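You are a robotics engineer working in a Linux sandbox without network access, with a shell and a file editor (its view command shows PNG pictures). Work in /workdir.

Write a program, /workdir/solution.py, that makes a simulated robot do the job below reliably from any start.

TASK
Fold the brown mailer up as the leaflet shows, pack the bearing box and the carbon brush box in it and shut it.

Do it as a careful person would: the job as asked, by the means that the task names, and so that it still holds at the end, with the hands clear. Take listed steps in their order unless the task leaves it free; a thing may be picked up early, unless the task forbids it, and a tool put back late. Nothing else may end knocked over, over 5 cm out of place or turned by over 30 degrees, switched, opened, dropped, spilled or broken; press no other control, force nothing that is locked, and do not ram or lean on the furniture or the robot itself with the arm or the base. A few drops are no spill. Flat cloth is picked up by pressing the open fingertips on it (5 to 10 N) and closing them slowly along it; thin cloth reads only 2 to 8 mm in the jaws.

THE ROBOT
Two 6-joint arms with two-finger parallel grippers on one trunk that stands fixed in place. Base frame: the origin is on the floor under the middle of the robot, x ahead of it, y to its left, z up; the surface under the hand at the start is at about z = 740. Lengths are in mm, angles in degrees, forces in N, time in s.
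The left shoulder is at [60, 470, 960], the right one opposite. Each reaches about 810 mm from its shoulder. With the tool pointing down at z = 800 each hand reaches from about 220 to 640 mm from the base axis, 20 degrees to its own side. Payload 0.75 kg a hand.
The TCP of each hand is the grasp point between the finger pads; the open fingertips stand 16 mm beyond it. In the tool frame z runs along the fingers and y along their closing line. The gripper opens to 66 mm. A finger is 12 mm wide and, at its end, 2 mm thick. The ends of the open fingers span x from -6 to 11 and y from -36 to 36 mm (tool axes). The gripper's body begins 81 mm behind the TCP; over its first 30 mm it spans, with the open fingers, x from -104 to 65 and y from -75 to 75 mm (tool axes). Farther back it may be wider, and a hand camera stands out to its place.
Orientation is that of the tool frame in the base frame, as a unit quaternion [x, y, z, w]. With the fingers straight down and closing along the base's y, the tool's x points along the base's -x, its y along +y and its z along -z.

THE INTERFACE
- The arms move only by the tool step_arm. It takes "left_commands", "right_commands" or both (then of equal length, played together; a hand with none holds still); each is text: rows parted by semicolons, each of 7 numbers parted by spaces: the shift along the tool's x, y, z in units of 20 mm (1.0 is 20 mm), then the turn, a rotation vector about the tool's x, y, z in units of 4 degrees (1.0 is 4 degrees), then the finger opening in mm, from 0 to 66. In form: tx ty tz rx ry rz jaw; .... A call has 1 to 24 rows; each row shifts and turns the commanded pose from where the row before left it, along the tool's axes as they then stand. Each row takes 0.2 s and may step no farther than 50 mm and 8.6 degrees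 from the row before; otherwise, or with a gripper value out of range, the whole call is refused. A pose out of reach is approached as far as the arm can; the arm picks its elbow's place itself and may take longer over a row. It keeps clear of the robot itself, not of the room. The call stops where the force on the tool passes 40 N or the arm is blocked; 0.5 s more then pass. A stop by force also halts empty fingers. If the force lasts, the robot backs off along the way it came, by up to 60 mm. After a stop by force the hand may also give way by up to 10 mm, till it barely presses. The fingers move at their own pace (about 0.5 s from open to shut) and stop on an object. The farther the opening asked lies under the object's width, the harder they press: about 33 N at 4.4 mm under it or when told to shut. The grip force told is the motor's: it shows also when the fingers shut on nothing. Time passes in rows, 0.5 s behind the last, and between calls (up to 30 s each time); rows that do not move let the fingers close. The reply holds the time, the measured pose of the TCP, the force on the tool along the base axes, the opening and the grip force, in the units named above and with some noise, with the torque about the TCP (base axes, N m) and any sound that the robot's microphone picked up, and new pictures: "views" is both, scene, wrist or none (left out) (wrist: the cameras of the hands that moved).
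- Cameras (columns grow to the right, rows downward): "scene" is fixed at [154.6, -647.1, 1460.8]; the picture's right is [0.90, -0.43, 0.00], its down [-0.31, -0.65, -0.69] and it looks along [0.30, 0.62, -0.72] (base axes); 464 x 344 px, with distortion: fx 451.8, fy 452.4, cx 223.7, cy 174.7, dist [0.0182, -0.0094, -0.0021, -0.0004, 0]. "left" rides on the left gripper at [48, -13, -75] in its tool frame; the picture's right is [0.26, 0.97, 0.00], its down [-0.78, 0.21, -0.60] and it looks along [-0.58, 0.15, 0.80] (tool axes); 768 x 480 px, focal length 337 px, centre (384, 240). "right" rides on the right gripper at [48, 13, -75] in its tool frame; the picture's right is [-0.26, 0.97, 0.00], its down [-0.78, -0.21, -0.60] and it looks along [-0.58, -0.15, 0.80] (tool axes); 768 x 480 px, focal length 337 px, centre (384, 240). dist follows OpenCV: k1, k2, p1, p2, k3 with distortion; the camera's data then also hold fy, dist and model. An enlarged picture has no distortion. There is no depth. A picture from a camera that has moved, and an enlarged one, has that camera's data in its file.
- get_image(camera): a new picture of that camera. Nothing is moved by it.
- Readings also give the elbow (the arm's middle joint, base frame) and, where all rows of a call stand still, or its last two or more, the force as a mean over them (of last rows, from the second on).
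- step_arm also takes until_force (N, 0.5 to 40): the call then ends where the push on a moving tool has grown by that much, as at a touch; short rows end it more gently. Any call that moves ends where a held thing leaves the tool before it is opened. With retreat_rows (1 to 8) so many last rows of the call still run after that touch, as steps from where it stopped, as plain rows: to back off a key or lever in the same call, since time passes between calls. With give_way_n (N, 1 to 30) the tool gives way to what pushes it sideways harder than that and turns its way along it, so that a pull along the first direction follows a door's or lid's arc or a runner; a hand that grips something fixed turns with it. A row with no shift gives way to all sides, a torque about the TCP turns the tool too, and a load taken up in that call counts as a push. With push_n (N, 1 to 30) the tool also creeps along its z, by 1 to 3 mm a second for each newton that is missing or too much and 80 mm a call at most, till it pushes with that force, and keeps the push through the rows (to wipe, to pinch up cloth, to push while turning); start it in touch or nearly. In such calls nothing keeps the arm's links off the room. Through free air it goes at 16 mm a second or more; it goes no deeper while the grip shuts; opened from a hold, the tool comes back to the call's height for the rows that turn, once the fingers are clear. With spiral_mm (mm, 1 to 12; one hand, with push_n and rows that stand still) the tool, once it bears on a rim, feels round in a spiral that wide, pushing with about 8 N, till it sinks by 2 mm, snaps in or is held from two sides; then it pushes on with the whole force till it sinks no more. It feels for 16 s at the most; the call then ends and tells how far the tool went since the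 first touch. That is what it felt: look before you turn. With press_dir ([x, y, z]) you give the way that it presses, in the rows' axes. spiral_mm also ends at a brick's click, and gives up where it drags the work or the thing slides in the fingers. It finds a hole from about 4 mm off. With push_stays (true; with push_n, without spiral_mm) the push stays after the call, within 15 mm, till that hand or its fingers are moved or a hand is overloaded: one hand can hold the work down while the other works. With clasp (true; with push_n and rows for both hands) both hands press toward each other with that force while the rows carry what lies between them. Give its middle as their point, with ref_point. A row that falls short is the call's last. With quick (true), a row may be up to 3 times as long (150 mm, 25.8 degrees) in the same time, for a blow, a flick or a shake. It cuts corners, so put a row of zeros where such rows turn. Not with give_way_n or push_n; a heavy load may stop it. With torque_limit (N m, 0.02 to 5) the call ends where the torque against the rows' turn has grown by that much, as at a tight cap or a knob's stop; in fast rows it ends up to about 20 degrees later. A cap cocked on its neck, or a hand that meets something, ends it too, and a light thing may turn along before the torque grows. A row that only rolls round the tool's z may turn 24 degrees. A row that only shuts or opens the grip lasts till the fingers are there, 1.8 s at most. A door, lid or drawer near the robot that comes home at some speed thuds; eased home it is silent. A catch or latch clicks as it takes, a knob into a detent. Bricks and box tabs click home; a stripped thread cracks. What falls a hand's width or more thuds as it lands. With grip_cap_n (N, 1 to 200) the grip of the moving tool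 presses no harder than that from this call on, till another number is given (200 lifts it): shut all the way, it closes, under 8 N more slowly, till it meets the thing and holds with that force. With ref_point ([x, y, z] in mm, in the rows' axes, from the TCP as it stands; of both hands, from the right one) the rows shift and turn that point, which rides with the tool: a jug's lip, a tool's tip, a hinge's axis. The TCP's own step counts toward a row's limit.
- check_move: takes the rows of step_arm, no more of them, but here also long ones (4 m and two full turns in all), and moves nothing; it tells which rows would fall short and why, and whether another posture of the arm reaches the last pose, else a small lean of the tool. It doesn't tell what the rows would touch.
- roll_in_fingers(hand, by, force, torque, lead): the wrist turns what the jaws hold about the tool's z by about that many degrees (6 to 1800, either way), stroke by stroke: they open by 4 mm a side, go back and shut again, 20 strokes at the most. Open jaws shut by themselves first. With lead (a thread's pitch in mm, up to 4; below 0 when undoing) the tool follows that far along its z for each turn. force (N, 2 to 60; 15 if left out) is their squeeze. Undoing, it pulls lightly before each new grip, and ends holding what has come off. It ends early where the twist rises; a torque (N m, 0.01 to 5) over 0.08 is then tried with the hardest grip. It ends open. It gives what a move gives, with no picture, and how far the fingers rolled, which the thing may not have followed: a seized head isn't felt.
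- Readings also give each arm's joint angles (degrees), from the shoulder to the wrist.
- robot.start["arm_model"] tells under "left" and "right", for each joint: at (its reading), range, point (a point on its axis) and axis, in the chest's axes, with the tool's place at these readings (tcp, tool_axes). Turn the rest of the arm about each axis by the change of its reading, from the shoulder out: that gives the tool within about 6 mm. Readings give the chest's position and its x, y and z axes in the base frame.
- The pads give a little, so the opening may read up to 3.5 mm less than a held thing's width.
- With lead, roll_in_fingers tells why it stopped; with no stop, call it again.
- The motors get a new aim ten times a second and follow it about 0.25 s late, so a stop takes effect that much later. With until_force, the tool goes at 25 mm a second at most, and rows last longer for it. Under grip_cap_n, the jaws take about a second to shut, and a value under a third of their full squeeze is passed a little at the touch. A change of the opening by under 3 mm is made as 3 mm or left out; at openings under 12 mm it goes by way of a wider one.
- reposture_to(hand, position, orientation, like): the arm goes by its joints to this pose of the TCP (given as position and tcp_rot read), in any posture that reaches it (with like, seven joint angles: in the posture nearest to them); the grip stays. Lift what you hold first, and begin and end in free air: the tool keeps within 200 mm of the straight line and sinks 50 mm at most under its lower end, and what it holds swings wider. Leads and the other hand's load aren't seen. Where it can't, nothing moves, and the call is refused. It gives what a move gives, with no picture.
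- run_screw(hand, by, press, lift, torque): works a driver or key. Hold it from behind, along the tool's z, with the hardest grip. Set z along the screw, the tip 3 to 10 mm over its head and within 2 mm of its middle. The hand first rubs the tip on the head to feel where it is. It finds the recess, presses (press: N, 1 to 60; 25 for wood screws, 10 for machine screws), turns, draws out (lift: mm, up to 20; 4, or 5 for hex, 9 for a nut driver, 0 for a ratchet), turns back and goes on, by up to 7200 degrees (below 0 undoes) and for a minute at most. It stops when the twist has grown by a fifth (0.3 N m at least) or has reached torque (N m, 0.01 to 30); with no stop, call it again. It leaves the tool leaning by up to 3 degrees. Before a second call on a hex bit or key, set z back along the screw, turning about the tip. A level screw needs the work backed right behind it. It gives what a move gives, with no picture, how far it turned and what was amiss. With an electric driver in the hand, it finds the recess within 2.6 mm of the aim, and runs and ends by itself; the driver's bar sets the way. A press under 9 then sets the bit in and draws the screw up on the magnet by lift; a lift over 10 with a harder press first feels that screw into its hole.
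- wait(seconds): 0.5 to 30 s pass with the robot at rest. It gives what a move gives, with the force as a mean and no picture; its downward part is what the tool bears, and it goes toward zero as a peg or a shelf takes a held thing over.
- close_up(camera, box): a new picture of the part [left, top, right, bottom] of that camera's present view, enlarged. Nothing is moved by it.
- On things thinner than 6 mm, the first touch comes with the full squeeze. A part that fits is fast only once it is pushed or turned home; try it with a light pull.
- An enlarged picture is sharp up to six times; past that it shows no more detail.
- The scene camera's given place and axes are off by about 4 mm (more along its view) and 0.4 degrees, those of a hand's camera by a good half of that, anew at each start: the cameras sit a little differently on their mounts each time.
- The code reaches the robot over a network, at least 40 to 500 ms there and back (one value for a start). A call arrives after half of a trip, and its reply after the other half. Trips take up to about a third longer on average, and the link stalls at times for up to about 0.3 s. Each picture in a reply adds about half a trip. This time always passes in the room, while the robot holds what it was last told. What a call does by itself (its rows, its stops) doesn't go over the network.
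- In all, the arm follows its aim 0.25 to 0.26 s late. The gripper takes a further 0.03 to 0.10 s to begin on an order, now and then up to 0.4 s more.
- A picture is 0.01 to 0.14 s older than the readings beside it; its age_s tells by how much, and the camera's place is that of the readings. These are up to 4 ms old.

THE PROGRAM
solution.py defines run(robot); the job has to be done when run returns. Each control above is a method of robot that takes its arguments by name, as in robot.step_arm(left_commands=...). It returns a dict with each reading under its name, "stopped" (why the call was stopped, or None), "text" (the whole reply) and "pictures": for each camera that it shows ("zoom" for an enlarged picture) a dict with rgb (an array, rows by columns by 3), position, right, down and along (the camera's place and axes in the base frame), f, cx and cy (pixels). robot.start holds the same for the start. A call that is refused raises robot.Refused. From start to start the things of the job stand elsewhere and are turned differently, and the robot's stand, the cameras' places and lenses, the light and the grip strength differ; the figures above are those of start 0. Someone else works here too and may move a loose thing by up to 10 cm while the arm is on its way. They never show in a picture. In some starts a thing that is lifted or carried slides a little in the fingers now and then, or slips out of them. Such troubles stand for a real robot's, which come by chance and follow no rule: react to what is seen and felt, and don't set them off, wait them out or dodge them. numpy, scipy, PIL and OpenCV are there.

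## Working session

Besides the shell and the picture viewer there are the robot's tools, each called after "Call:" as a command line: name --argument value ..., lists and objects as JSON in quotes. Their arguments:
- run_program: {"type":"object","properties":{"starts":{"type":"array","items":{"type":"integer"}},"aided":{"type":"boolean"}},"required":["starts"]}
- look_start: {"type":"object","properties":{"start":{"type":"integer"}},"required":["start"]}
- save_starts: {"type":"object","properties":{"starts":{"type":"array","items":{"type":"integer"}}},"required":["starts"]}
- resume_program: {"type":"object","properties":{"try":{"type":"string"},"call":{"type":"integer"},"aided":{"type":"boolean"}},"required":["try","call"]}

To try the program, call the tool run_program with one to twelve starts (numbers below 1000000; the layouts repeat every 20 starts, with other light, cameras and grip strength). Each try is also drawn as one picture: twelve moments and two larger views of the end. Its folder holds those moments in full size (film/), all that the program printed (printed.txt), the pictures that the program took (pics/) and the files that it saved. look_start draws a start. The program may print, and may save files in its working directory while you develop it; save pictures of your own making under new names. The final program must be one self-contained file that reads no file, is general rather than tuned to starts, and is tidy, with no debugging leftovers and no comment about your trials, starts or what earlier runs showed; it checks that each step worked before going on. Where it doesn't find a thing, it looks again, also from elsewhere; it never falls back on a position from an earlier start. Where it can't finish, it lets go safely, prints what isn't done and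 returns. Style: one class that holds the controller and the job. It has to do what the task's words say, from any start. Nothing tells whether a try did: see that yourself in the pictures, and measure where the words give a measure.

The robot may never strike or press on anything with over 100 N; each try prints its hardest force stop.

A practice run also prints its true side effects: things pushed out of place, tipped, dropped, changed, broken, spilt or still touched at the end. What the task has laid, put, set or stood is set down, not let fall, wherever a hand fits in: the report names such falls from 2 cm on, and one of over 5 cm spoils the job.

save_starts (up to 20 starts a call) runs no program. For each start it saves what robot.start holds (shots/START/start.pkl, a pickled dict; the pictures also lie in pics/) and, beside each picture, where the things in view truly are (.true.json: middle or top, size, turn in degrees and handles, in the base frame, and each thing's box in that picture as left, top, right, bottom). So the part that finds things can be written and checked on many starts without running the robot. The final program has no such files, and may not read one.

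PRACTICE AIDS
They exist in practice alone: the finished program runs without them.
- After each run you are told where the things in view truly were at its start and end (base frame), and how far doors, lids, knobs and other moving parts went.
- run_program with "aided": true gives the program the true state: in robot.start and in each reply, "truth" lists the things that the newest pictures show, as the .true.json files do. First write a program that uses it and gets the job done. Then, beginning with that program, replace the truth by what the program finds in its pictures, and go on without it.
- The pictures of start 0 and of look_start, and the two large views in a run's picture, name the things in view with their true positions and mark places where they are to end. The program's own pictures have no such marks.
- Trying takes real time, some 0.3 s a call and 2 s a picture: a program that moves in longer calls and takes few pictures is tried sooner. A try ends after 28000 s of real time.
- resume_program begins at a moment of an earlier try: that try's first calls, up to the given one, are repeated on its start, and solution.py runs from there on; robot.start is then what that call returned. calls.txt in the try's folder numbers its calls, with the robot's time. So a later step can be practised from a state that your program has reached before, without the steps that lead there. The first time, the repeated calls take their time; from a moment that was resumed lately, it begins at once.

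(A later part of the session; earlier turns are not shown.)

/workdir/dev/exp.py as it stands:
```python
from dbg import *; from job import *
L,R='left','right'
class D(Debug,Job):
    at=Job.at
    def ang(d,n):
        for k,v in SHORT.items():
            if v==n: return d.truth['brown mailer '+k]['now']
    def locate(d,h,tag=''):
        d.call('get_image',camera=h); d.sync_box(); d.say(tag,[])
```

```bash
cd /workdir && ls && cat solution.py && wc -l dev/*.py tools/*.py
```

```text
dev
pics
runs
shots
solution.py
start0
tools
view
import sys; sys.path.insert(0,'/workdir/dev')
from exp import *
def run(robot):
    d=D.begin(robot,'/workdir/runs/043_start17/state_pre.pkl')
    d.watch=lambda h,k: d.peek(str(k if np.isscalar(k) else k[0]),[h]) if np.isscalar(k) or k[0]>140 else 0
    d.front_wall(); d.locate(R,'front'); d.park(R); d.park(L); d.mark('front')
    d.back_wall(); d.locate(L,'back'); d.park(R); d.park(L); d.mark('back')
    goal=d.W@frame(turn([0,0,-86]),[368,5,740]); h=d.shift(goal); d.box=goal; d.locate(h,'shift'); d.park(h); d.mark('shift')
    d.watch=lambda h,k: d.peek(str(k if np.isscalar(k) else k[0]),[h]) if np.isscalar(k) or k[0]in(30,152) else 0
    for h in HANDS:
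        d.ears(h); d.locate(h,'ears'); d.park(R); d.park(L); d.mark('ears'+h)
   84 dev/base.py
   38 dev/calib.py
  324 dev/core.py
   66 dev/dbg.py
    9 dev/exp.py
   65 dev/flat.py
  337 dev/job.py
   46 dev/model.py
   14 tools/a1.py
   21 tools/a2.py
   27 tools/cal1.py
   35 tools/cal2.py
   29 tools/cal3.py
   22 tools/dry.py
   11 tools/env.py
   16 tools/force.py
  139 tools/geo.py
   33 tools/grip.py
   32 tools/kp.py
   24 tools/lag.py
   24 tools/lag2.py
   16 tools/log.py
   17 tools/mont.py
   28 tools/rect.py
    8 tools/v.py
 1465 total
```

```bash
cd /workdir && cat dev/core.py dev/job.py
```

```text
import cv2
import numpy as np
from scipy import ndimage

HANDS = ("left", "right")
SIDE = {"left": -1, "right": 1}
JOINTS = [0, 1, 3, 4, 5, 6]
TABLE = 740.0
EX, EY, EZ = np.eye(3)
DOWN = np.diag([-1.0, 1.0, -1.0])


def vec(*values):
    return np.array(values, float)


def unit(v):
    v = np.asarray(v, float)
    return v / np.linalg.norm(v)


def turn(degrees):
    """Rotation matrix of a rotation vector given in degrees."""
    return cv2.Rodrigues(np.radians(np.asarray(degrees, float)))[0]


def turn_of(R):
    """Rotation vector, in degrees, of a rotation matrix."""
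    w = vec(R[2, 1] - R[1, 2], R[0, 2] - R[2, 0], R[1, 0] - R[0, 1]) / 2
    if np.trace(R) > 2.9:
        s = np.linalg.norm(w)
        return np.degrees(w * (np.arcsin(s) / s if s > 1e-9 else 1))
    return np.degrees(cv2.Rodrigues(np.ascontiguousarray(R))[0].ravel())


def frame(R=np.eye(3), p=(0, 0, 0)):
    T = np.eye(4)
    T[:3, :3], T[:3, 3] = R, p
    return T


def nudge(x):
    """Frame of a shift x[:3] in mm and a turn x[3:6] in degrees."""
    return frame(turn(x[3:6]), x[:3])


def offset_of(T):
    return np.r_[T[:3, 3], turn_of(T[:3, :3])]


def inverse(T):
    return frame(T[:3, :3].T, -T[:3, :3].T @ T[:3, 3])


def apply(T, points):
    return np.asarray(points, float) @ T[:3, :3].T + T[:3, 3]


def about(axis, point, degrees):
    R = turn(np.asarray(axis, float) * degrees)
    return frame(R, point - R @ point)


def square(M):
    u, _, v = np.linalg.svd(np.asarray(M, float))
    return u @ v


def from_quaternion(q):
    q = unit(q) * (1 if q[3] >= 0 else -1)
    s = np.linalg.norm(q[:3])
    return turn(q[:3] / max(s, 1e-12) * np.degrees(2 * np.arctan2(s, q[3])))


def to_quaternion(R):
    w = np.radians(turn_of(R))
    a = np.linalg.norm(w)
    return [*(w / max(a, 1e-12) * np.sin(a / 2)), np.cos(a / 2)]


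def heading(azimuth, tilt):
    """Direction that leans by tilt from straight down toward azimuth."""
    a, t = np.radians([azimuth, tilt])
    return vec(np.sin(t) * np.cos(a), np.sin(t) * np.sin(a), -np.cos(t))


def aim(z, x=None, y=None):
    """Tool axes with the fingers along z, and x or y as near as can be to the one given."""
    z = unit(z)
    y = unit(np.cross(z, x)) if x is not None else np.cross(z, unit(np.cross(y, z)))
    return np.stack([np.cross(y, z), y, z], 1)


def blend(A, B, f):
    return frame(A[:3, :3] @ turn(f * turn_of(A[:3, :3].T @ B[:3, :3])), A[:3, 3] + f * (B[:3, 3] - A[:3, 3]))


def jacobian(f, x, h=0.01):
    r = f(x)
    return r, np.stack([(f(x + h * e) - r) / h for e in np.eye(len(x))], 1)


def camera_frame(picture):
    return frame(square(np.array([picture["right"], picture["down"], picture["along"]]).T), picture["position"])


def project(picture, C, points):
    d = (np.asarray(points, float) - C[:3, 3]) @ C[:3, :3]
    z = np.maximum(d[..., 2], 1.0)
    x, y = d[..., 0] / z, d[..., 1] / z
    if picture.get("dist") is not None and len(picture["dist"]) == 5:
        k1, k2, p1, p2, k3 = picture["dist"]
        r = np.minimum(x * x + y * y, 2.0)
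        s = 1 + r * (k1 + r * (k2 + r * k3))
        x, y = x * s + 2 * p1 * x * y + p2 * (r + 2 * x * x), y * s + p1 * (r + 2 * y * y) + 2 * p2 * x * y
    return np.stack([picture["cx"] + picture["f"] * x, picture["cy"] + picture.get("fy", picture["f"]) * y], -1)


def sample(image, uv):
    return ndimage.map_coordinates(image, [uv[..., 1], uv[..., 0]], order=1, mode="nearest")


# Spread of an arm's errors: joint zeros, foot, camera mount, upper arm and forearm length.
ARM_SPREAD = np.r_[1.5, 1.0, 1.0, 3, 3, 3, 4, 4, 4, 0.5, 0.5, 0.5, 3, 3, 3, 0.25, 0.25, 0.25, 1.5, 1.5]
# How far each joint sags (degrees) and how far its friction holds it back: unloaded, and for each N m of weight.
SAG = np.array([[0, 0.135, 0, 0, 0, -0.1], [0, 0.136, 0.074, 0.54, 0.26, 3.7]])
FRICTION = np.array([[0.19, 0.546, 0.46, 0.2, 0.23, 0.23], [0, 0.066, 0, 0, 0.08, 0]])
# Stiffness of the joints, N m a degree.
STIFFNESS = np.radians([130.0, 265.0, 250.0, 60.0, 115.0, 30.0])
TIP = vec(5, 0, 16)
NO_FORCE = np.zeros(3)


class Failed(Exception):
    pass


class Slipped(Failed):
    pass


class Core:
    def __init__(self, robot):
        self.robot = robot
        self.reply = dict(robot.start)
        self.model = {}
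        for hand in HANDS:
            m = robot.start["arm_model"][hand]
            chest = vec(0, 0, round(robot.start["chest position"][2]))
            self.model[hand] = dict(
                zero=np.array(m["at"])[JOINTS], range=np.array(m["range"])[JOINTS],
                points=np.array(m["point"])[JOINTS] + chest, axes=np.array([unit(m["axis"][j]) for j in JOINTS]),
                tool=frame(square(np.array(m["tool_axes"]).T), m["tcp"] + chest))
        self.mount = {h: inverse(self.reading(h)) @ camera_frame(robot.start["pictures"][h]) for h in HANDS}
        for h in HANDS:
            s = SIDE[h]
            self.mount[h] = frame(aim([-0.5777, -0.1548 * s, 0.8014], x=[-0.2588 * s, 0.9659, 0]), [47.6, 12.8 * s, -74.5])
        self.errors = {h: np.zeros(20) for h in HANDS}
        self.bias = {h: np.zeros(6) for h in HANDS}
        self.command = {h: self.reading(h) for h in HANDS}
        self.goal = {h: self.joints(h) for h in HANDS}
        self.way = {h: np.zeros(6) for h in HANDS}
        self.sprung = dict(self.goal)
        self.force = {h: NO_FORCE for h in HANDS}
        self.jaw = {h: 66.0 for h in HANDS}

    # ---------------------------------------------------------------- arms

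    def reading(self, hand):
        return frame(from_quaternion(self.reply[hand + "_tcp_rot"]), self.reply[hand + "_position"])

    def chain(self, hand, q, errors=None):
        """Tool frame and Jacobian (mm and degrees a degree): as the motors reckon, or with the arm's errors."""
        m = self.model[hand]
        T = np.eye(4)
        if errors is not None:
            q = q + errors[:6]
            middle = frame(p=(350, 0, 800))
            T = middle @ nudge(errors[6:12]) @ inverse(middle)
        axes, points = np.zeros((6, 3)), np.zeros((6, 3))
        for j in range(6):
            if errors is not None and j in (2, 4):
                link = unit(m["points"][j] - m["points"][j // 2])
                T = T @ frame(p=link * errors[17 + j // 2])
            axes[j], points[j] = T[:3, :3] @ m["axes"][j], apply(T, m["points"][j])
            T = T @ about(m["axes"][j], m["points"][j], q[j] - m["zero"][j])
        T = T @ m["tool"]
        return T, np.vstack([np.radians(np.cross(axes, T[:3, 3] - points)).T, axes.T])

    def loads(self, hand, q, force):
        """Torques on the joints (N m): of the arm's weight, and those that push the fingertips with that force."""
        m = self.model[hand]
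        T, axes, points = np.eye(4), np.zeros((6, 3)), np.zeros((6, 3))
        for j in range(6):
            axes[j], points[j] = T[:3, :3] @ m["axes"][j], apply(T, m["points"][j])
            T = T @ about(m["axes"][j], m["points"][j], q[j] - m["zero"][j])
        T = T @ m["tool"]

        def torque(at, load):
            return (axes * np.cross(at - points, load)).sum(1) / 1000

        masses = (1.0, 1, points[1:3].mean(0)), (0.94, 2, points[2:5:2].mean(0)), (1.125, 5, apply(T, [-10, 0, -110]))
        weight = sum((np.arange(6) <= last) * torque(at, -9.81 * kg * EZ) for kg, last, at in masses)
        return weight, torque(apply(T, TIP), force)

    def order(self, hand, q, force):
        """The command that brings the joints to q against their weight, their friction and a push."""
        weight, push = self.loads(hand, q, force)
        sprung = q + push / STIFFNESS
        self.way[hand] = np.clip(self.way[hand] + (sprung - self.sprung[hand]) / 0.06, -1, 1)
        self.goal[hand], self.sprung[hand], self.force[hand] = q, sprung, force
        friction = self.way[hand] * (FRICTION[0] + FRICTION[1] * np.abs(weight - push))
        return self.chain(hand, sprung + friction - SAG[0] - SAG[1] * weight - self.bias[hand])[0]

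    def solve(self, hand, T, q, errors=None):
        """Joint readings near q that bring the tool to T, or None."""
        q, weight = q.copy(), vec(1, 1, 1, 3, 3, 3)
        for _ in range(50):
            now, J = self.chain(hand, q, errors)
            miss = weight * np.r_[T[:3, 3] - now[:3, 3], turn_of(T[:3, :3] @ now[:3, :3].T)]
            if np.abs(miss).max() < 0.02:
                low, high = self.model[hand]["range"].T
                return q if np.all((q > low + 3) & (q < high - 3)) else None
            J = J * weight[:, None]
            step = np.linalg.solve(J.T @ J + 1e-3 * np.eye(6), J.T @ miss)
            q += step * min(1, 15 / np.abs(step).max())
        return None

    def joints(self, hand):
        """The joint readings, sharpened by the finer reading of the tool's place."""
        q = np.array(self.reply[hand + "_joint angles"])[JOINTS]
        T, J = self.chain(hand, q)
        J = J[:3]
        return q + J.T @ np.linalg.solve(J @ J.T + 6 * np.eye(3), np.array(self.reply[hand + "_position"]) - T[:3, 3])

    def tool(self, hand):
        """Where the tool truly is."""
        return self.chain(hand, self.joints(hand), self.errors[hand])[0]

    def aimed(self, hand):
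        """Where the tool was last meant to go."""
        return self.chain(hand, self.goal[hand], self.errors[hand])[0]

    def eye(self, hand, q=None, errors=None):
        errors = self.errors[hand] if errors is None else errors
        q = self.joints(hand) if q is None else q
        return self.chain(hand, q, errors)[0] @ nudge(errors[12:18]) @ self.mount[hand]

    def call(self, name, **arguments):
        reply = getattr(self.robot, name)(**arguments)
        self.reply.update(reply)
        return reply

    def swing(self, hand, q):
        """Goes by the joints to q; this also tells exactly what the arm is commanded to."""
        T = self.order(hand, q.copy(), NO_FORCE)
        self.call("reposture_to", hand=hand, position=[float(v) for v in T[:3, 3]],
                  orientation=[float(v) for v in to_quaternion(T[:3, :3])], like=[float(v) for v in np.insert(q, 2, 0)])
        self.command[hand] = T

    def track(self, hand, waypoints, step):
        """Rows of joint readings, jaw and force along straight lines through the (frame, jaw, force) waypoints."""
        q, here, before, rows = self.goal[hand], self.aimed(hand), self.force[hand], []
        for T, jaw, force in waypoints:
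            gap = offset_of(inverse(here) @ T)
            n = int(np.ceil(max(np.linalg.norm(gap[:3]) / step, np.linalg.norm(gap[3:]) / min(5.0, step * 0.6),
                                np.linalg.norm(force - before) / 6, 1e-3)))
            for k in range(1, n + 1):
                after = self.solve(hand, blend(here, T, k / n), q, self.errors[hand])
                if after is None or np.abs(after - q).max() > 60:
                    raise Failed(f"the {hand} hand can't reach {np.round(T[:3, 3])}")
                parts = int(np.ceil(np.abs(after - q).max() / 12 + 1e-6))
                push = before + (force - before) * k / n
                rows += [(q + (after - q) * (i + 1) / parts, jaw, push) for i in range(parts)]
                q = after
            here, before = T, force
        return rows

    def play(self, tracks, views="none", **options):
        """Runs joint tracks, each joint commanded ahead by what its friction holds back."""
        length = max(len(rows) for rows in tracks.values())
        texts = {hand: [] for hand in tracks}
        for k in range(length):
            steps = {}
            for hand, rows in tracks.items():
                q, self.jaw[hand], force = rows[min(k, len(rows) - 1)]
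                steps[hand] = self.order(hand, q, force)
            gaps = [offset_of(inverse(self.command[h]) @ T) for h, T in steps.items()]
            parts = int(np.ceil(max(max(np.linalg.norm(g[:3]) / 48, np.linalg.norm(g[3:]) / 8.2, 0.1) for g in gaps)))
            for hand, T in steps.items():
                for i in range(parts):
                    after = blend(self.command[hand], T, 1 / (parts - i))
                    gap = offset_of(inverse(self.command[hand]) @ after)
                    texts[hand].append(" ".join(f"{v:.5f}" for v in [*gap[:3] / 20, *gap[3:] / 4, self.jaw[hand]]))
                    self.command[hand] = after
        length = len(texts[hand])
        for k in range(0, length, 24):
            rows = {h + "_commands": ";".join(t[k:k + 24]) for h, t in texts.items()}
            reply = self.call("step_arm", views=views if k + 24 >= length else "none", **rows, **options)
            if reply["stopped"] or "out of reach" in reply["text"]:
                for hand in tracks:
                    self.command[hand], self.force[hand] = self.reading(hand), NO_FORCE
                    self.goal[hand] = self.sprung[hand] = self.joints(hand)
                kind = Slipped if "left the tool" in str(reply["stopped"]) else Failed
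                raise kind("the move was stopped: " + str(reply["stopped"] or "out of reach"))
        return reply

    def move(self, step=25, views="none", hold=0, cap=None, **paths):
        """Moves the named hands through their waypoints."""
        tracks = {hand: self.track(hand, path, step) for hand, path in paths.items()}
        options = {} if cap is None else dict(grip_cap_n=cap)
        return self.play({hand: rows + rows[-1:] * hold for hand, rows in tracks.items()}, views, **options)

    def settle(self, hand, within=0.8, tries=3):
        """In free air: learns the joints' bias and corrects until the tool is where it was meant to be."""
        want = self.goal[hand].copy()
        for _ in range(tries):
            q = self.joints(hand)
            tips = [apply(self.chain(hand, v)[0], TIP) for v in (q, want)]
            if np.linalg.norm(tips[0] - tips[1]) < within:
                return
            self.bias[hand] = np.clip(self.bias[hand] + 0.3 * np.clip(q - want, -0.3, 0.3), -0.25, 0.25)
            self.sprung[hand] = q
            self.play({hand: [(want, self.jaw[hand], NO_FORCE)]})
from calib import *
from model import *

OTHER = dict(left="right", right="left")
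# The edge of the robot's stand (x and z), and the outermost corners of the gripper's body in the tool's frame.
STAND = 178.0, 833.0
WRIST = vec(0, 0, -184)
GRIPPER = np.array([(x, s * y, z) for s in (-1, 1) for x, y, z in (
    (30, 75, -72), (-30, 75, -72), (30, 75, -103), (-30, 75, -103), (65, 28, -68), (65, 28, -98), (-118, 21, -93), (-118, 21, -140))])


def cos_sin(degrees):
    return np.cos(np.radians(degrees)), np.sin(np.radians(degrees))


def wrap(degrees):
    return (degrees + 180) % 360 - 180


def angle_from(a, b, axis):
    return np.degrees(np.arctan2(np.cross(a, b) @ axis, a @ b))


def lean(azimuth, tilt):
    """Way of the fingers when the wrist lies toward azimuth from their tips, tilt from straight above."""
    return heading(azimuth + 180, tilt)


class Job(Calib):
    def at(self, hand, tip, z, x, jaw=0.0, finger=None, force=NO_FORCE, order=None):
< truncated lines 355-391 >
... **{hand: [(T, jaw, along - push * EZ)]}, **options)

    def strain(self, hand, waypoints):
        """By how many mm the waypoints overstretch the arm or bring the gripper too near the robot's stand."""
        worst = -np.inf
        for T, _, _ in waypoints:
            wrist, body = apply(T, WRIST), apply(T, GRIPPER)
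            reach = np.linalg.norm((wrist - self.model[hand]["points"][0])[:2])
            worst = max(worst, reach - 540, 16 - np.maximum(body[:, 0] - STAND[0], body[:, 2] - STAND[1]).min())
        return worst

    def best_way(self, ways, course):
        """Of the ways (hand first) to run a course, the one that the arm can run with the least strain."""
        for way in sorted(ways, key=lambda way: self.strain(way[0], course(*way))):
            try:
                self.posture(way[0], course(*way))
                return way
            except Failed:
                pass
        raise Failed("no hand can reach the work")

    def crease(self, sites, out, length, span, peak=54, cap=8, N=25, H=2):
        """Starts a flat panel: one fingertip presses inside its crease, the other pinches its edge, and the hand rolls."""
        def pose(hand, edge, facing, angle, shift=0.0, up=0.0, push=0.0):
            c, s = cos_sin(angle)
            along, rise = span - length + length * c, length * s - BOARD
            R = turn(np.cross(out, EZ) * np.degrees(np.arctan2(rise, along)))
            return self.at(hand, edge + (shift - span) * out + (BOARD + up - min(0, length * s)) * EZ, R @ -EZ,
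                           facing * np.cross(out, EZ), np.hypot(along, rise), -out, -push * EZ)

        def grip():
            return self.reply[hand + "_grip_width"] if self.reply[hand + "_finger_force"] > 1.5 else 0

        way = self.best_way([(*site, facing) for site in sites for facing in (1, -1)],
                            lambda *way: [pose(*way, 0, 5, 110), pose(*way, 0), pose(*way, peak)])
        hand = way[0]
        inward = -self.box[:3, :3] @ (out * (SIDE[hand], 1, 1))
        self.travel(hand, [pose(*way, 0, 5, 110), pose(*way, 0), pose(*way, peak)])
        self.move(cap=cap, **{hand: [pose(*way, -2, 5, 40), pose(*way, -2, 5, 6)]})
        self.settle(hand)
        self.move(step=2, **{hand: [pose(*way, -2, 5, 0, 4), pose(*way, -2, -5, 0, 4), pose(*way, -2, -3, 0, 4)]})
        self.bear(hand, pose(*way, 1, -3), N)
        angle, log, width = 0, [way[0], way[2]], pose(*way, 0)[1]
        try:
            while angle < peak and width > pose(*way, angle)[1] - 7:
                before, angle = pose(*way, angle)[1], angle + (2 if angle < 2 else 4)
                T, after, _ = pose(*way, angle, -3)
                self.bear(hand, (T, width + after - before - 4.5, None), N, inward * H, hold=2 * (angle < 4))
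                width = grip()
                log.append(f"{angle}:{self.reply[hand + '_grip_width']:.0f}/{self.reply[hand + '_finger_force']:.0f}/{self.reply[hand + '_force'][2]:.0f}")
        except Slipped:
            log.append('slip')
        print(*log)
        T, jaw = self.aimed(hand), min(66, self.reply[hand + "_grip_width"] + 4)
        self.move(cap=200, hold=1, **{hand: [(T, jaw, -14 * EZ)]})
        self.move(step=5, **{hand: [(frame(p=8 * EZ) @ T, jaw, NO_FORCE)]})
        self.move(step=15, **{hand: [pose(*way, angle, 0, 40), pose(*way, angle / 2, 0, 110)]})
        return hand

    def point(self, hand, tip, azimuth, tilt, force=NO_FORCE, facing=1, roll=0):
        """Waypoint with the shut fingertips at tip and the wrist toward azimuth; facing 1 has the camera underneath."""
        z = lean(azimuth, tilt)
        return self.at(hand, tip, z, turn(-z * roll) @ heading(azimuth, 90) * facing, force=force)

    def hold(self, hand, x, y, azimuth, tilt, weight=25, facing=1, roll=0):
        """Holds the mailer down with the shut fingertips."""
        tip = vec(x, y, BOARD + 5 * cos_sin(tilt)[1])
        above = [self.point(hand, tip - lean(azimuth, tilt) * d + EZ * up, azimuth, tilt, facing=facing, roll=roll)
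                 for d, up in ((70, 50), (0, 12), (0, 0))]
        self.travel(hand, above)
        self.move(cap=200, **{hand: above[:2]})
        self.move(step=4, **{hand: above[2:]})
        for _ in range(3):
            self.bear(hand, above[2], weight)
            if abs(self.reply[hand + "_force"][2] - weight) < 3:
                break
        self.__dict__.setdefault('holding', {})[hand] = above[::-1]

    def let_go(self, hand):
        back = self.holding.pop(hand)
        self.move(step=5, **{hand: back[:2]})
        self.move(**{hand: back[2:]})

    def sweep(self, hand, pose, keys, step=10, parts=4):
        """Moves the hand through the poses of rows of numbers that pass evenly through the keys."""
        for a, b in zip(keys, keys[1:]):
            self.move(step=step, **{hand: [pose(*key) for key in between([a, b], parts)]})
            if self.watch: self.watch(hand, b)
    watch = None

    def press(self, hand, waypoint, most=26):
        """Pushes down harder until the fingertips are as low as the waypoint."""
        T, jaw, force = waypoint
        for _ in range(5):
            high = apply(self.tool(hand), TIP)[2] - apply(T, TIP)[2]
            if high < 1 or force[2] <= -most:
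                break
            force = vec(*force[:2], max(-most, force[2] - min(1.3 * high, 7)))
            self.move(**{hand: [(T, jaw, force)]})
            if self.watch: self.watch(hand, round(force[2]))

    def drag(self, target):
        """Pinches the strip of floor between two slots and slides the blank toward the target, as far as one hand can."""
        def pose(hand, side, wrist, x=0, z=1.5, jaw=25, push=2, part=0):
            T, jaw, force = self.at(hand, vec(86.5 * side - 4.7 * wrist + x, 0, z + 2.4), lean(90 - 90 * wrist, 27), wrist * EX,
                                    jaw, force=-push * EZ)
            return blend(self.box, target, part) @ inverse(self.box) @ T, jaw, force

        def course(way):
            path = []
            for part in np.linspace(0, 1, 11):
                if self.strain(way[0], [pose(*way, part=part)]) > 0:
                    break
                path.append(pose(*way, part=part))
            while path:
                try:
                    self.posture(way[0], path)
                    break
                except Failed:
                    path.pop()
            return path

        ways = [(hand, side, wrist) for wrist in (1, -1) for side in (1, -1) for hand in HANDS]
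        way, path = max(((way, course(way)) for way in ways), key=lambda found: len(found[1]))
        hand = way[0]
        print('drag', way, len(path))
        self.travel(hand, [pose(*way, 0, 90, 58)] + path)
        self.move(**{hand: [pose(*way, 0, z, 58, 0) for z in (30, 8)]})
        self.settle(hand)
        self.move(step=3, **{hand: [pose(*way, 0, 3, 58, 0)] + [pose(*way, x, 1.5, 58, 6) for x in (0, -5, 5, 0)]})
        self.move(cap=16, hold=4, **{hand: [pose(*way, push=6)]})
        try:
            if self.reply[hand + "_grip_width"] > 30:
                self.move(step=8, **{hand: path})
            else: print('no bridge')
        except Slipped:
            print('lost')
        T = self.aimed(hand)
        self.move(cap=200, hold=2, **{hand: [(T, 50, -3 * EZ)]})
        self.move(step=3, **{hand: [(frame(p=10 * EZ) @ T, 50, NO_FORCE)]})
        self.move(**{hand: [(frame(p=80 * EZ) @ T, 50, NO_FORCE)]})
        return hand

    def front_wall(self, peak=150):
        def pose(angle, r, x, tilt, jaw, push=0):
            c, s = cos_sin(angle)
            R = turn(EY * np.interp(angle, (45, 120), (0, 18))) @ turn(EX * tilt)
            return self.at("right", vec(x, -56.5 - r * c - 1.5 * s, 1.5 + r * s - 1.5 * c), R @ -EZ, EX, jaw, -EY,
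                           force=push * vec(0, s, c))

        keys = [(2, 62, 60, 23, 66, 0), (2, 47, 60, 25, 66, 0), (22, 45, 60, 28, 66, 3), (45, 44, 60, 28, 60, 4), (90, 42, 60, 20, 40, 5),
                (120, 44, 60, 15, 30, 6), (138, 46, 60, 10, 20, 6), (peak, 46, 60, 8, 20, 12)]
        self.hold("left", 55, 15, 20, 42)
        above = [pose(60, 110, 60, 15, 66), pose(20, 68, 60, 20, 66), pose(*keys[0])]
        self.travel("right", above + [pose(*key) for key in keys])
        self.move(step=12, right=above)
        self.sweep("right", pose, keys, step=6)
        self.press("right", pose(*keys[-1]))
        self.call("wait", seconds=6)
        self.sweep("right", pose, [keys[-1], (140, 46, 60, 10, 20, 5), (110, 44, 60, 18, 30, 2), (78, 46, 60, 22, 30, 0), (80, 110, 60, 15, 30, 0)])
        self.let_go("left")

    def back_wall(self, peak=153):
        def pose(angle, r, x, azimuth, tilt, forward=0, down=0):
            c, s = cos_sin(angle)
            return self.point("left", vec(x, 56.5 + r * c + 3.5 * s, 1.5 + r * s - 3.5 * c), azimuth, tilt, vec(0, -forward, -down))

        keys = [(6, 115, 165, 10, 50), (6, 115, 119, 10, 50), (20, 115, 116, 18, 62), (35, 112, 100, 28, 76), (55, 105, 70, 30, 80),
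                (75, 80, 45, 30, 76), (88, 60, 40, 30, 70)]
        self.hold("right", 30, -5, -12, 30, facing=-1)
        above = [pose(40, 150, 190, 10, 50), pose(*keys[0])]
        self.travel("left", above + [pose(*key) for key in keys])
        self.move(step=15, left=above)
        self.sweep("left", pose, keys)
        self.sweep("left", pose, [keys[-1], (60, 70, 50, 30, 74), (33, 75, 60, 28, 74)])
        self.let_go("right")
        keys = [(33, 75, 60, 28, 74, 0, 0), (75, 88, 42, 30, 70, 2, 0), (100, 88, 32, 30, 60, 3, 1), (122, 78, 22, 22, 48, 3, 3),
                (137, 52, 15, 10, 38, 3, 6), (peak, 47, 15, 0, 30, 1, 12)]
        self.hold("right", 115, -12, -8, 49, 32)
        self.sweep("left", pose, keys)
        self.press("left", pose(*keys[-1]))
        self.call("wait", seconds=6)
        self.sweep("left", pose, [keys[-1], (140, 50, 45, 10, 35, 0, 4), (110, 55, 55, 25, 52, 0, 0), (70, 60, 60, 30, 66, 0, 0)])
        self.move(left=[pose(65, 65, 200, 25, 55)])
        self.let_go("right")

    def ear(self, hand, s, keys):
        """Pushes an ear round with one finger and pinches it against its wall, which the other finger backs."""
        def pose(angle, reach, height, azimuth, tilt, clear=1):
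            c, n = cos_sin(angle)
            tip = vec(90, s * 56.5, height) + reach * vec(c, -s * n, 0) + 2 * vec(n, s * c, 0)
            return self.at(hand, tip, lean(azimuth, tilt), heading(azimuth, 90), np.clip(58 + clear - s * tip[1], 0, 66), -s * EY)

        T = pose(*keys[0])[0]
        above = [(frame(p=up * EZ) @ T @ frame(p=-back * EZ), 0, NO_FORCE) for back, up in ((60, 40), (0, 0))]
        self.travel(hand, above + [pose(*key) for key in keys])
        self.move(step=15, **{hand: above})
        self.sweep(hand, pose, keys)
        self.call("wait", seconds=4)
        T, jaw, _ = pose(*keys[-1])
        back = T[:3, 1] * np.sign(T[:3, 1] @ self.box[:3, 1] * s)
        opened = [(frame(p=back * (jaw - width) / 2) @ T, width, NO_FORCE) for width in np.linspace(jaw, 64, 7)[1:]]
        self.move(**{hand: opened})
        if self.watch: self.watch(hand, 0)
        T = frame(p=back * 3) @ opened[-1][0]
        self.move(step=12, **{hand: [(T @ frame(p=-d * EZ), 66, NO_FORCE) for d in (0, 85)]})

    def ears(self, hand):
        self.hold(OTHER[hand], 30, -25, -13, 20, roll=194)
        self.ear(hand, 1, [(-45, 44, 27, -18, 52, 4), (30, 44, 28, -14, 48, 4), (90, 38, 36, -10, 51, 3), (120, 32, 39, -5, 60, 0), (152, 31, 39, -3, 65, -2)])
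        self.ear(hand, -1, [(-45, 44, 28, 0, 22, 4), (30, 44, 28, 0, 22, 4), (90, 38, 30, 0, 22, 3), (120, 34, 32, 0, 20, 0), (152, 33, 32, 0, 20, -2)])
        self.let_go(OTHER[hand])

    def shift(self, target):
        """Takes the box by its front wall and slides it to the target."""
        def pose(hand, part, z, jaw):
            T, jaw, force = self.at(hand, vec(35, -56.5, z), lean(0, 8), EX, jaw)
            return blend(self.box, target, part) @ inverse(self.box) @ T, jaw, force

        def course(hand):
            return [pose(hand, part, 35, 0) for part in np.linspace(0, 1, 6)]

        hand, = self.best_way([(hand,) for hand in HANDS], course)
        self.travel(hand, [pose(hand, 0, 110, 50)] + course(hand))
        self.move(step=15, **{hand: [pose(hand, 0, z, 50) for z in (110, 35)]})
        self.settle(hand)
        self.move(cap=16, hold=5, **{hand: course(hand)[:1]})
        self.move(step=8, **{hand: course(hand)})
        self.settle(hand)
        self.move(cap=200, hold=1, **{hand: [pose(hand, 1, 35, 40)]})
        self.move(step=15, **{hand: [pose(hand, 1, 110, 40)]})
        return hand

    @staticmethod
    def roll_angles(hand, outer, fold):
        top = np.interp(fold, (24, 54, 180), (0, 13, 88))
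        return {hand + " outer": outer, hand + " top": top, hand + " inner": fold - top}

    def side_wall(self, hand):
        def pose(finger, outer, fold, r, gap, depth, tilt, roll, jaw, inward=0, down=0):
            F = fold_blank(self.roll_angles("right", outer, fold))["right inner"]
            z = lean(0, tilt)
            return self.at(hand, apply(F, [155.1 + r, -11, -gap]) + depth * z, z, turn(-EZ * roll) @ EY, jaw, finger * EX,
                           vec(-inward, 0, -down))

        lift = [(1, 0, 24, 60, 0, 17, 15, 15, 66), (1, 0, 24, 52, 0, 14, 15, 15, 66), (1, 12, 42, 52, 0, 14, 12, 12, 60),
                (1, 35, 56, 38, 0, 0, 12, 8, 40), (1, 65, 58, 38, 0, 0, 12, 4, 26), (1, 92, 62, 38, 0, 0, 12, 4, 26)]
        over = [(-1, 35, 27, 38, 10, 0, 12, 8, 66, 0, 0), (-1, 60, 50, 38, 2, 0, 12, 4, 66, 1, 0), (-1, 90, 62, 40, 1, 0, 12, 0, 66, 3, 1),
                (-1, 90, 90, 40, 1, 0, 12, 0, 66, 2, 3), (-1, 90, 110, 40, 1, 0, 12, 0, 58, 1, 3),
                (-1, 90, 130, 40, 0, 0, 10, 0, 46, 0, 3), (-1, 90, 150, 40, 0, 0, 6, 0, 31, 0, 3), (-1, 90, 170, 38, 0, 0, 2, 0, 17, 0, 2),
                (-1, 90, 180, 36, 0, 0, 0, 0, 10, 0, 2)]
        self.hold(OTHER[hand], 22, -25, -13, 20, roll=194)
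        above = [pose(1, 0, 24, 64, 0, -60, 15, 15, 66), pose(*lift[0])]
        self.travel(hand, above + [pose(*key) for key in lift + over])
        self.move(step=15, **{hand: above})
        self.sweep(hand, pose, lift)
        self.move(step=15, **{hand: [pose(*lift[-2])] + [pose(1, 38, 27, 38, 4, depth, 12, 8, 40) for depth in (0, -40)]
                              + [pose(-1, 35, 27, 38, 14, -45, 12, 8, 66), pose(*over[0])]})
        self.sweep(hand, pose, over, step=6)
        T = self.aimed(hand)
        for jaw in 7, 3:
            self.move(hold=3, **{hand: [(T, jaw, -2 * EZ)]}); self.watch(hand, jaw)
        self.move(hold=2, **{hand: [(T, 30, NO_FORCE)]})
        self.move(**{hand: [(frame(p=80 * EZ) @ T, 30, NO_FORCE)]})
        self.let_go(OTHER[hand])


def between(keys, parts):
    """Rows of numbers that pass evenly through the keys."""
    keys = np.array(keys, float)
    return [a + (b - a) * (i + 1) / parts for a, b in zip(keys, keys[1:]) for i in range(parts)]
```

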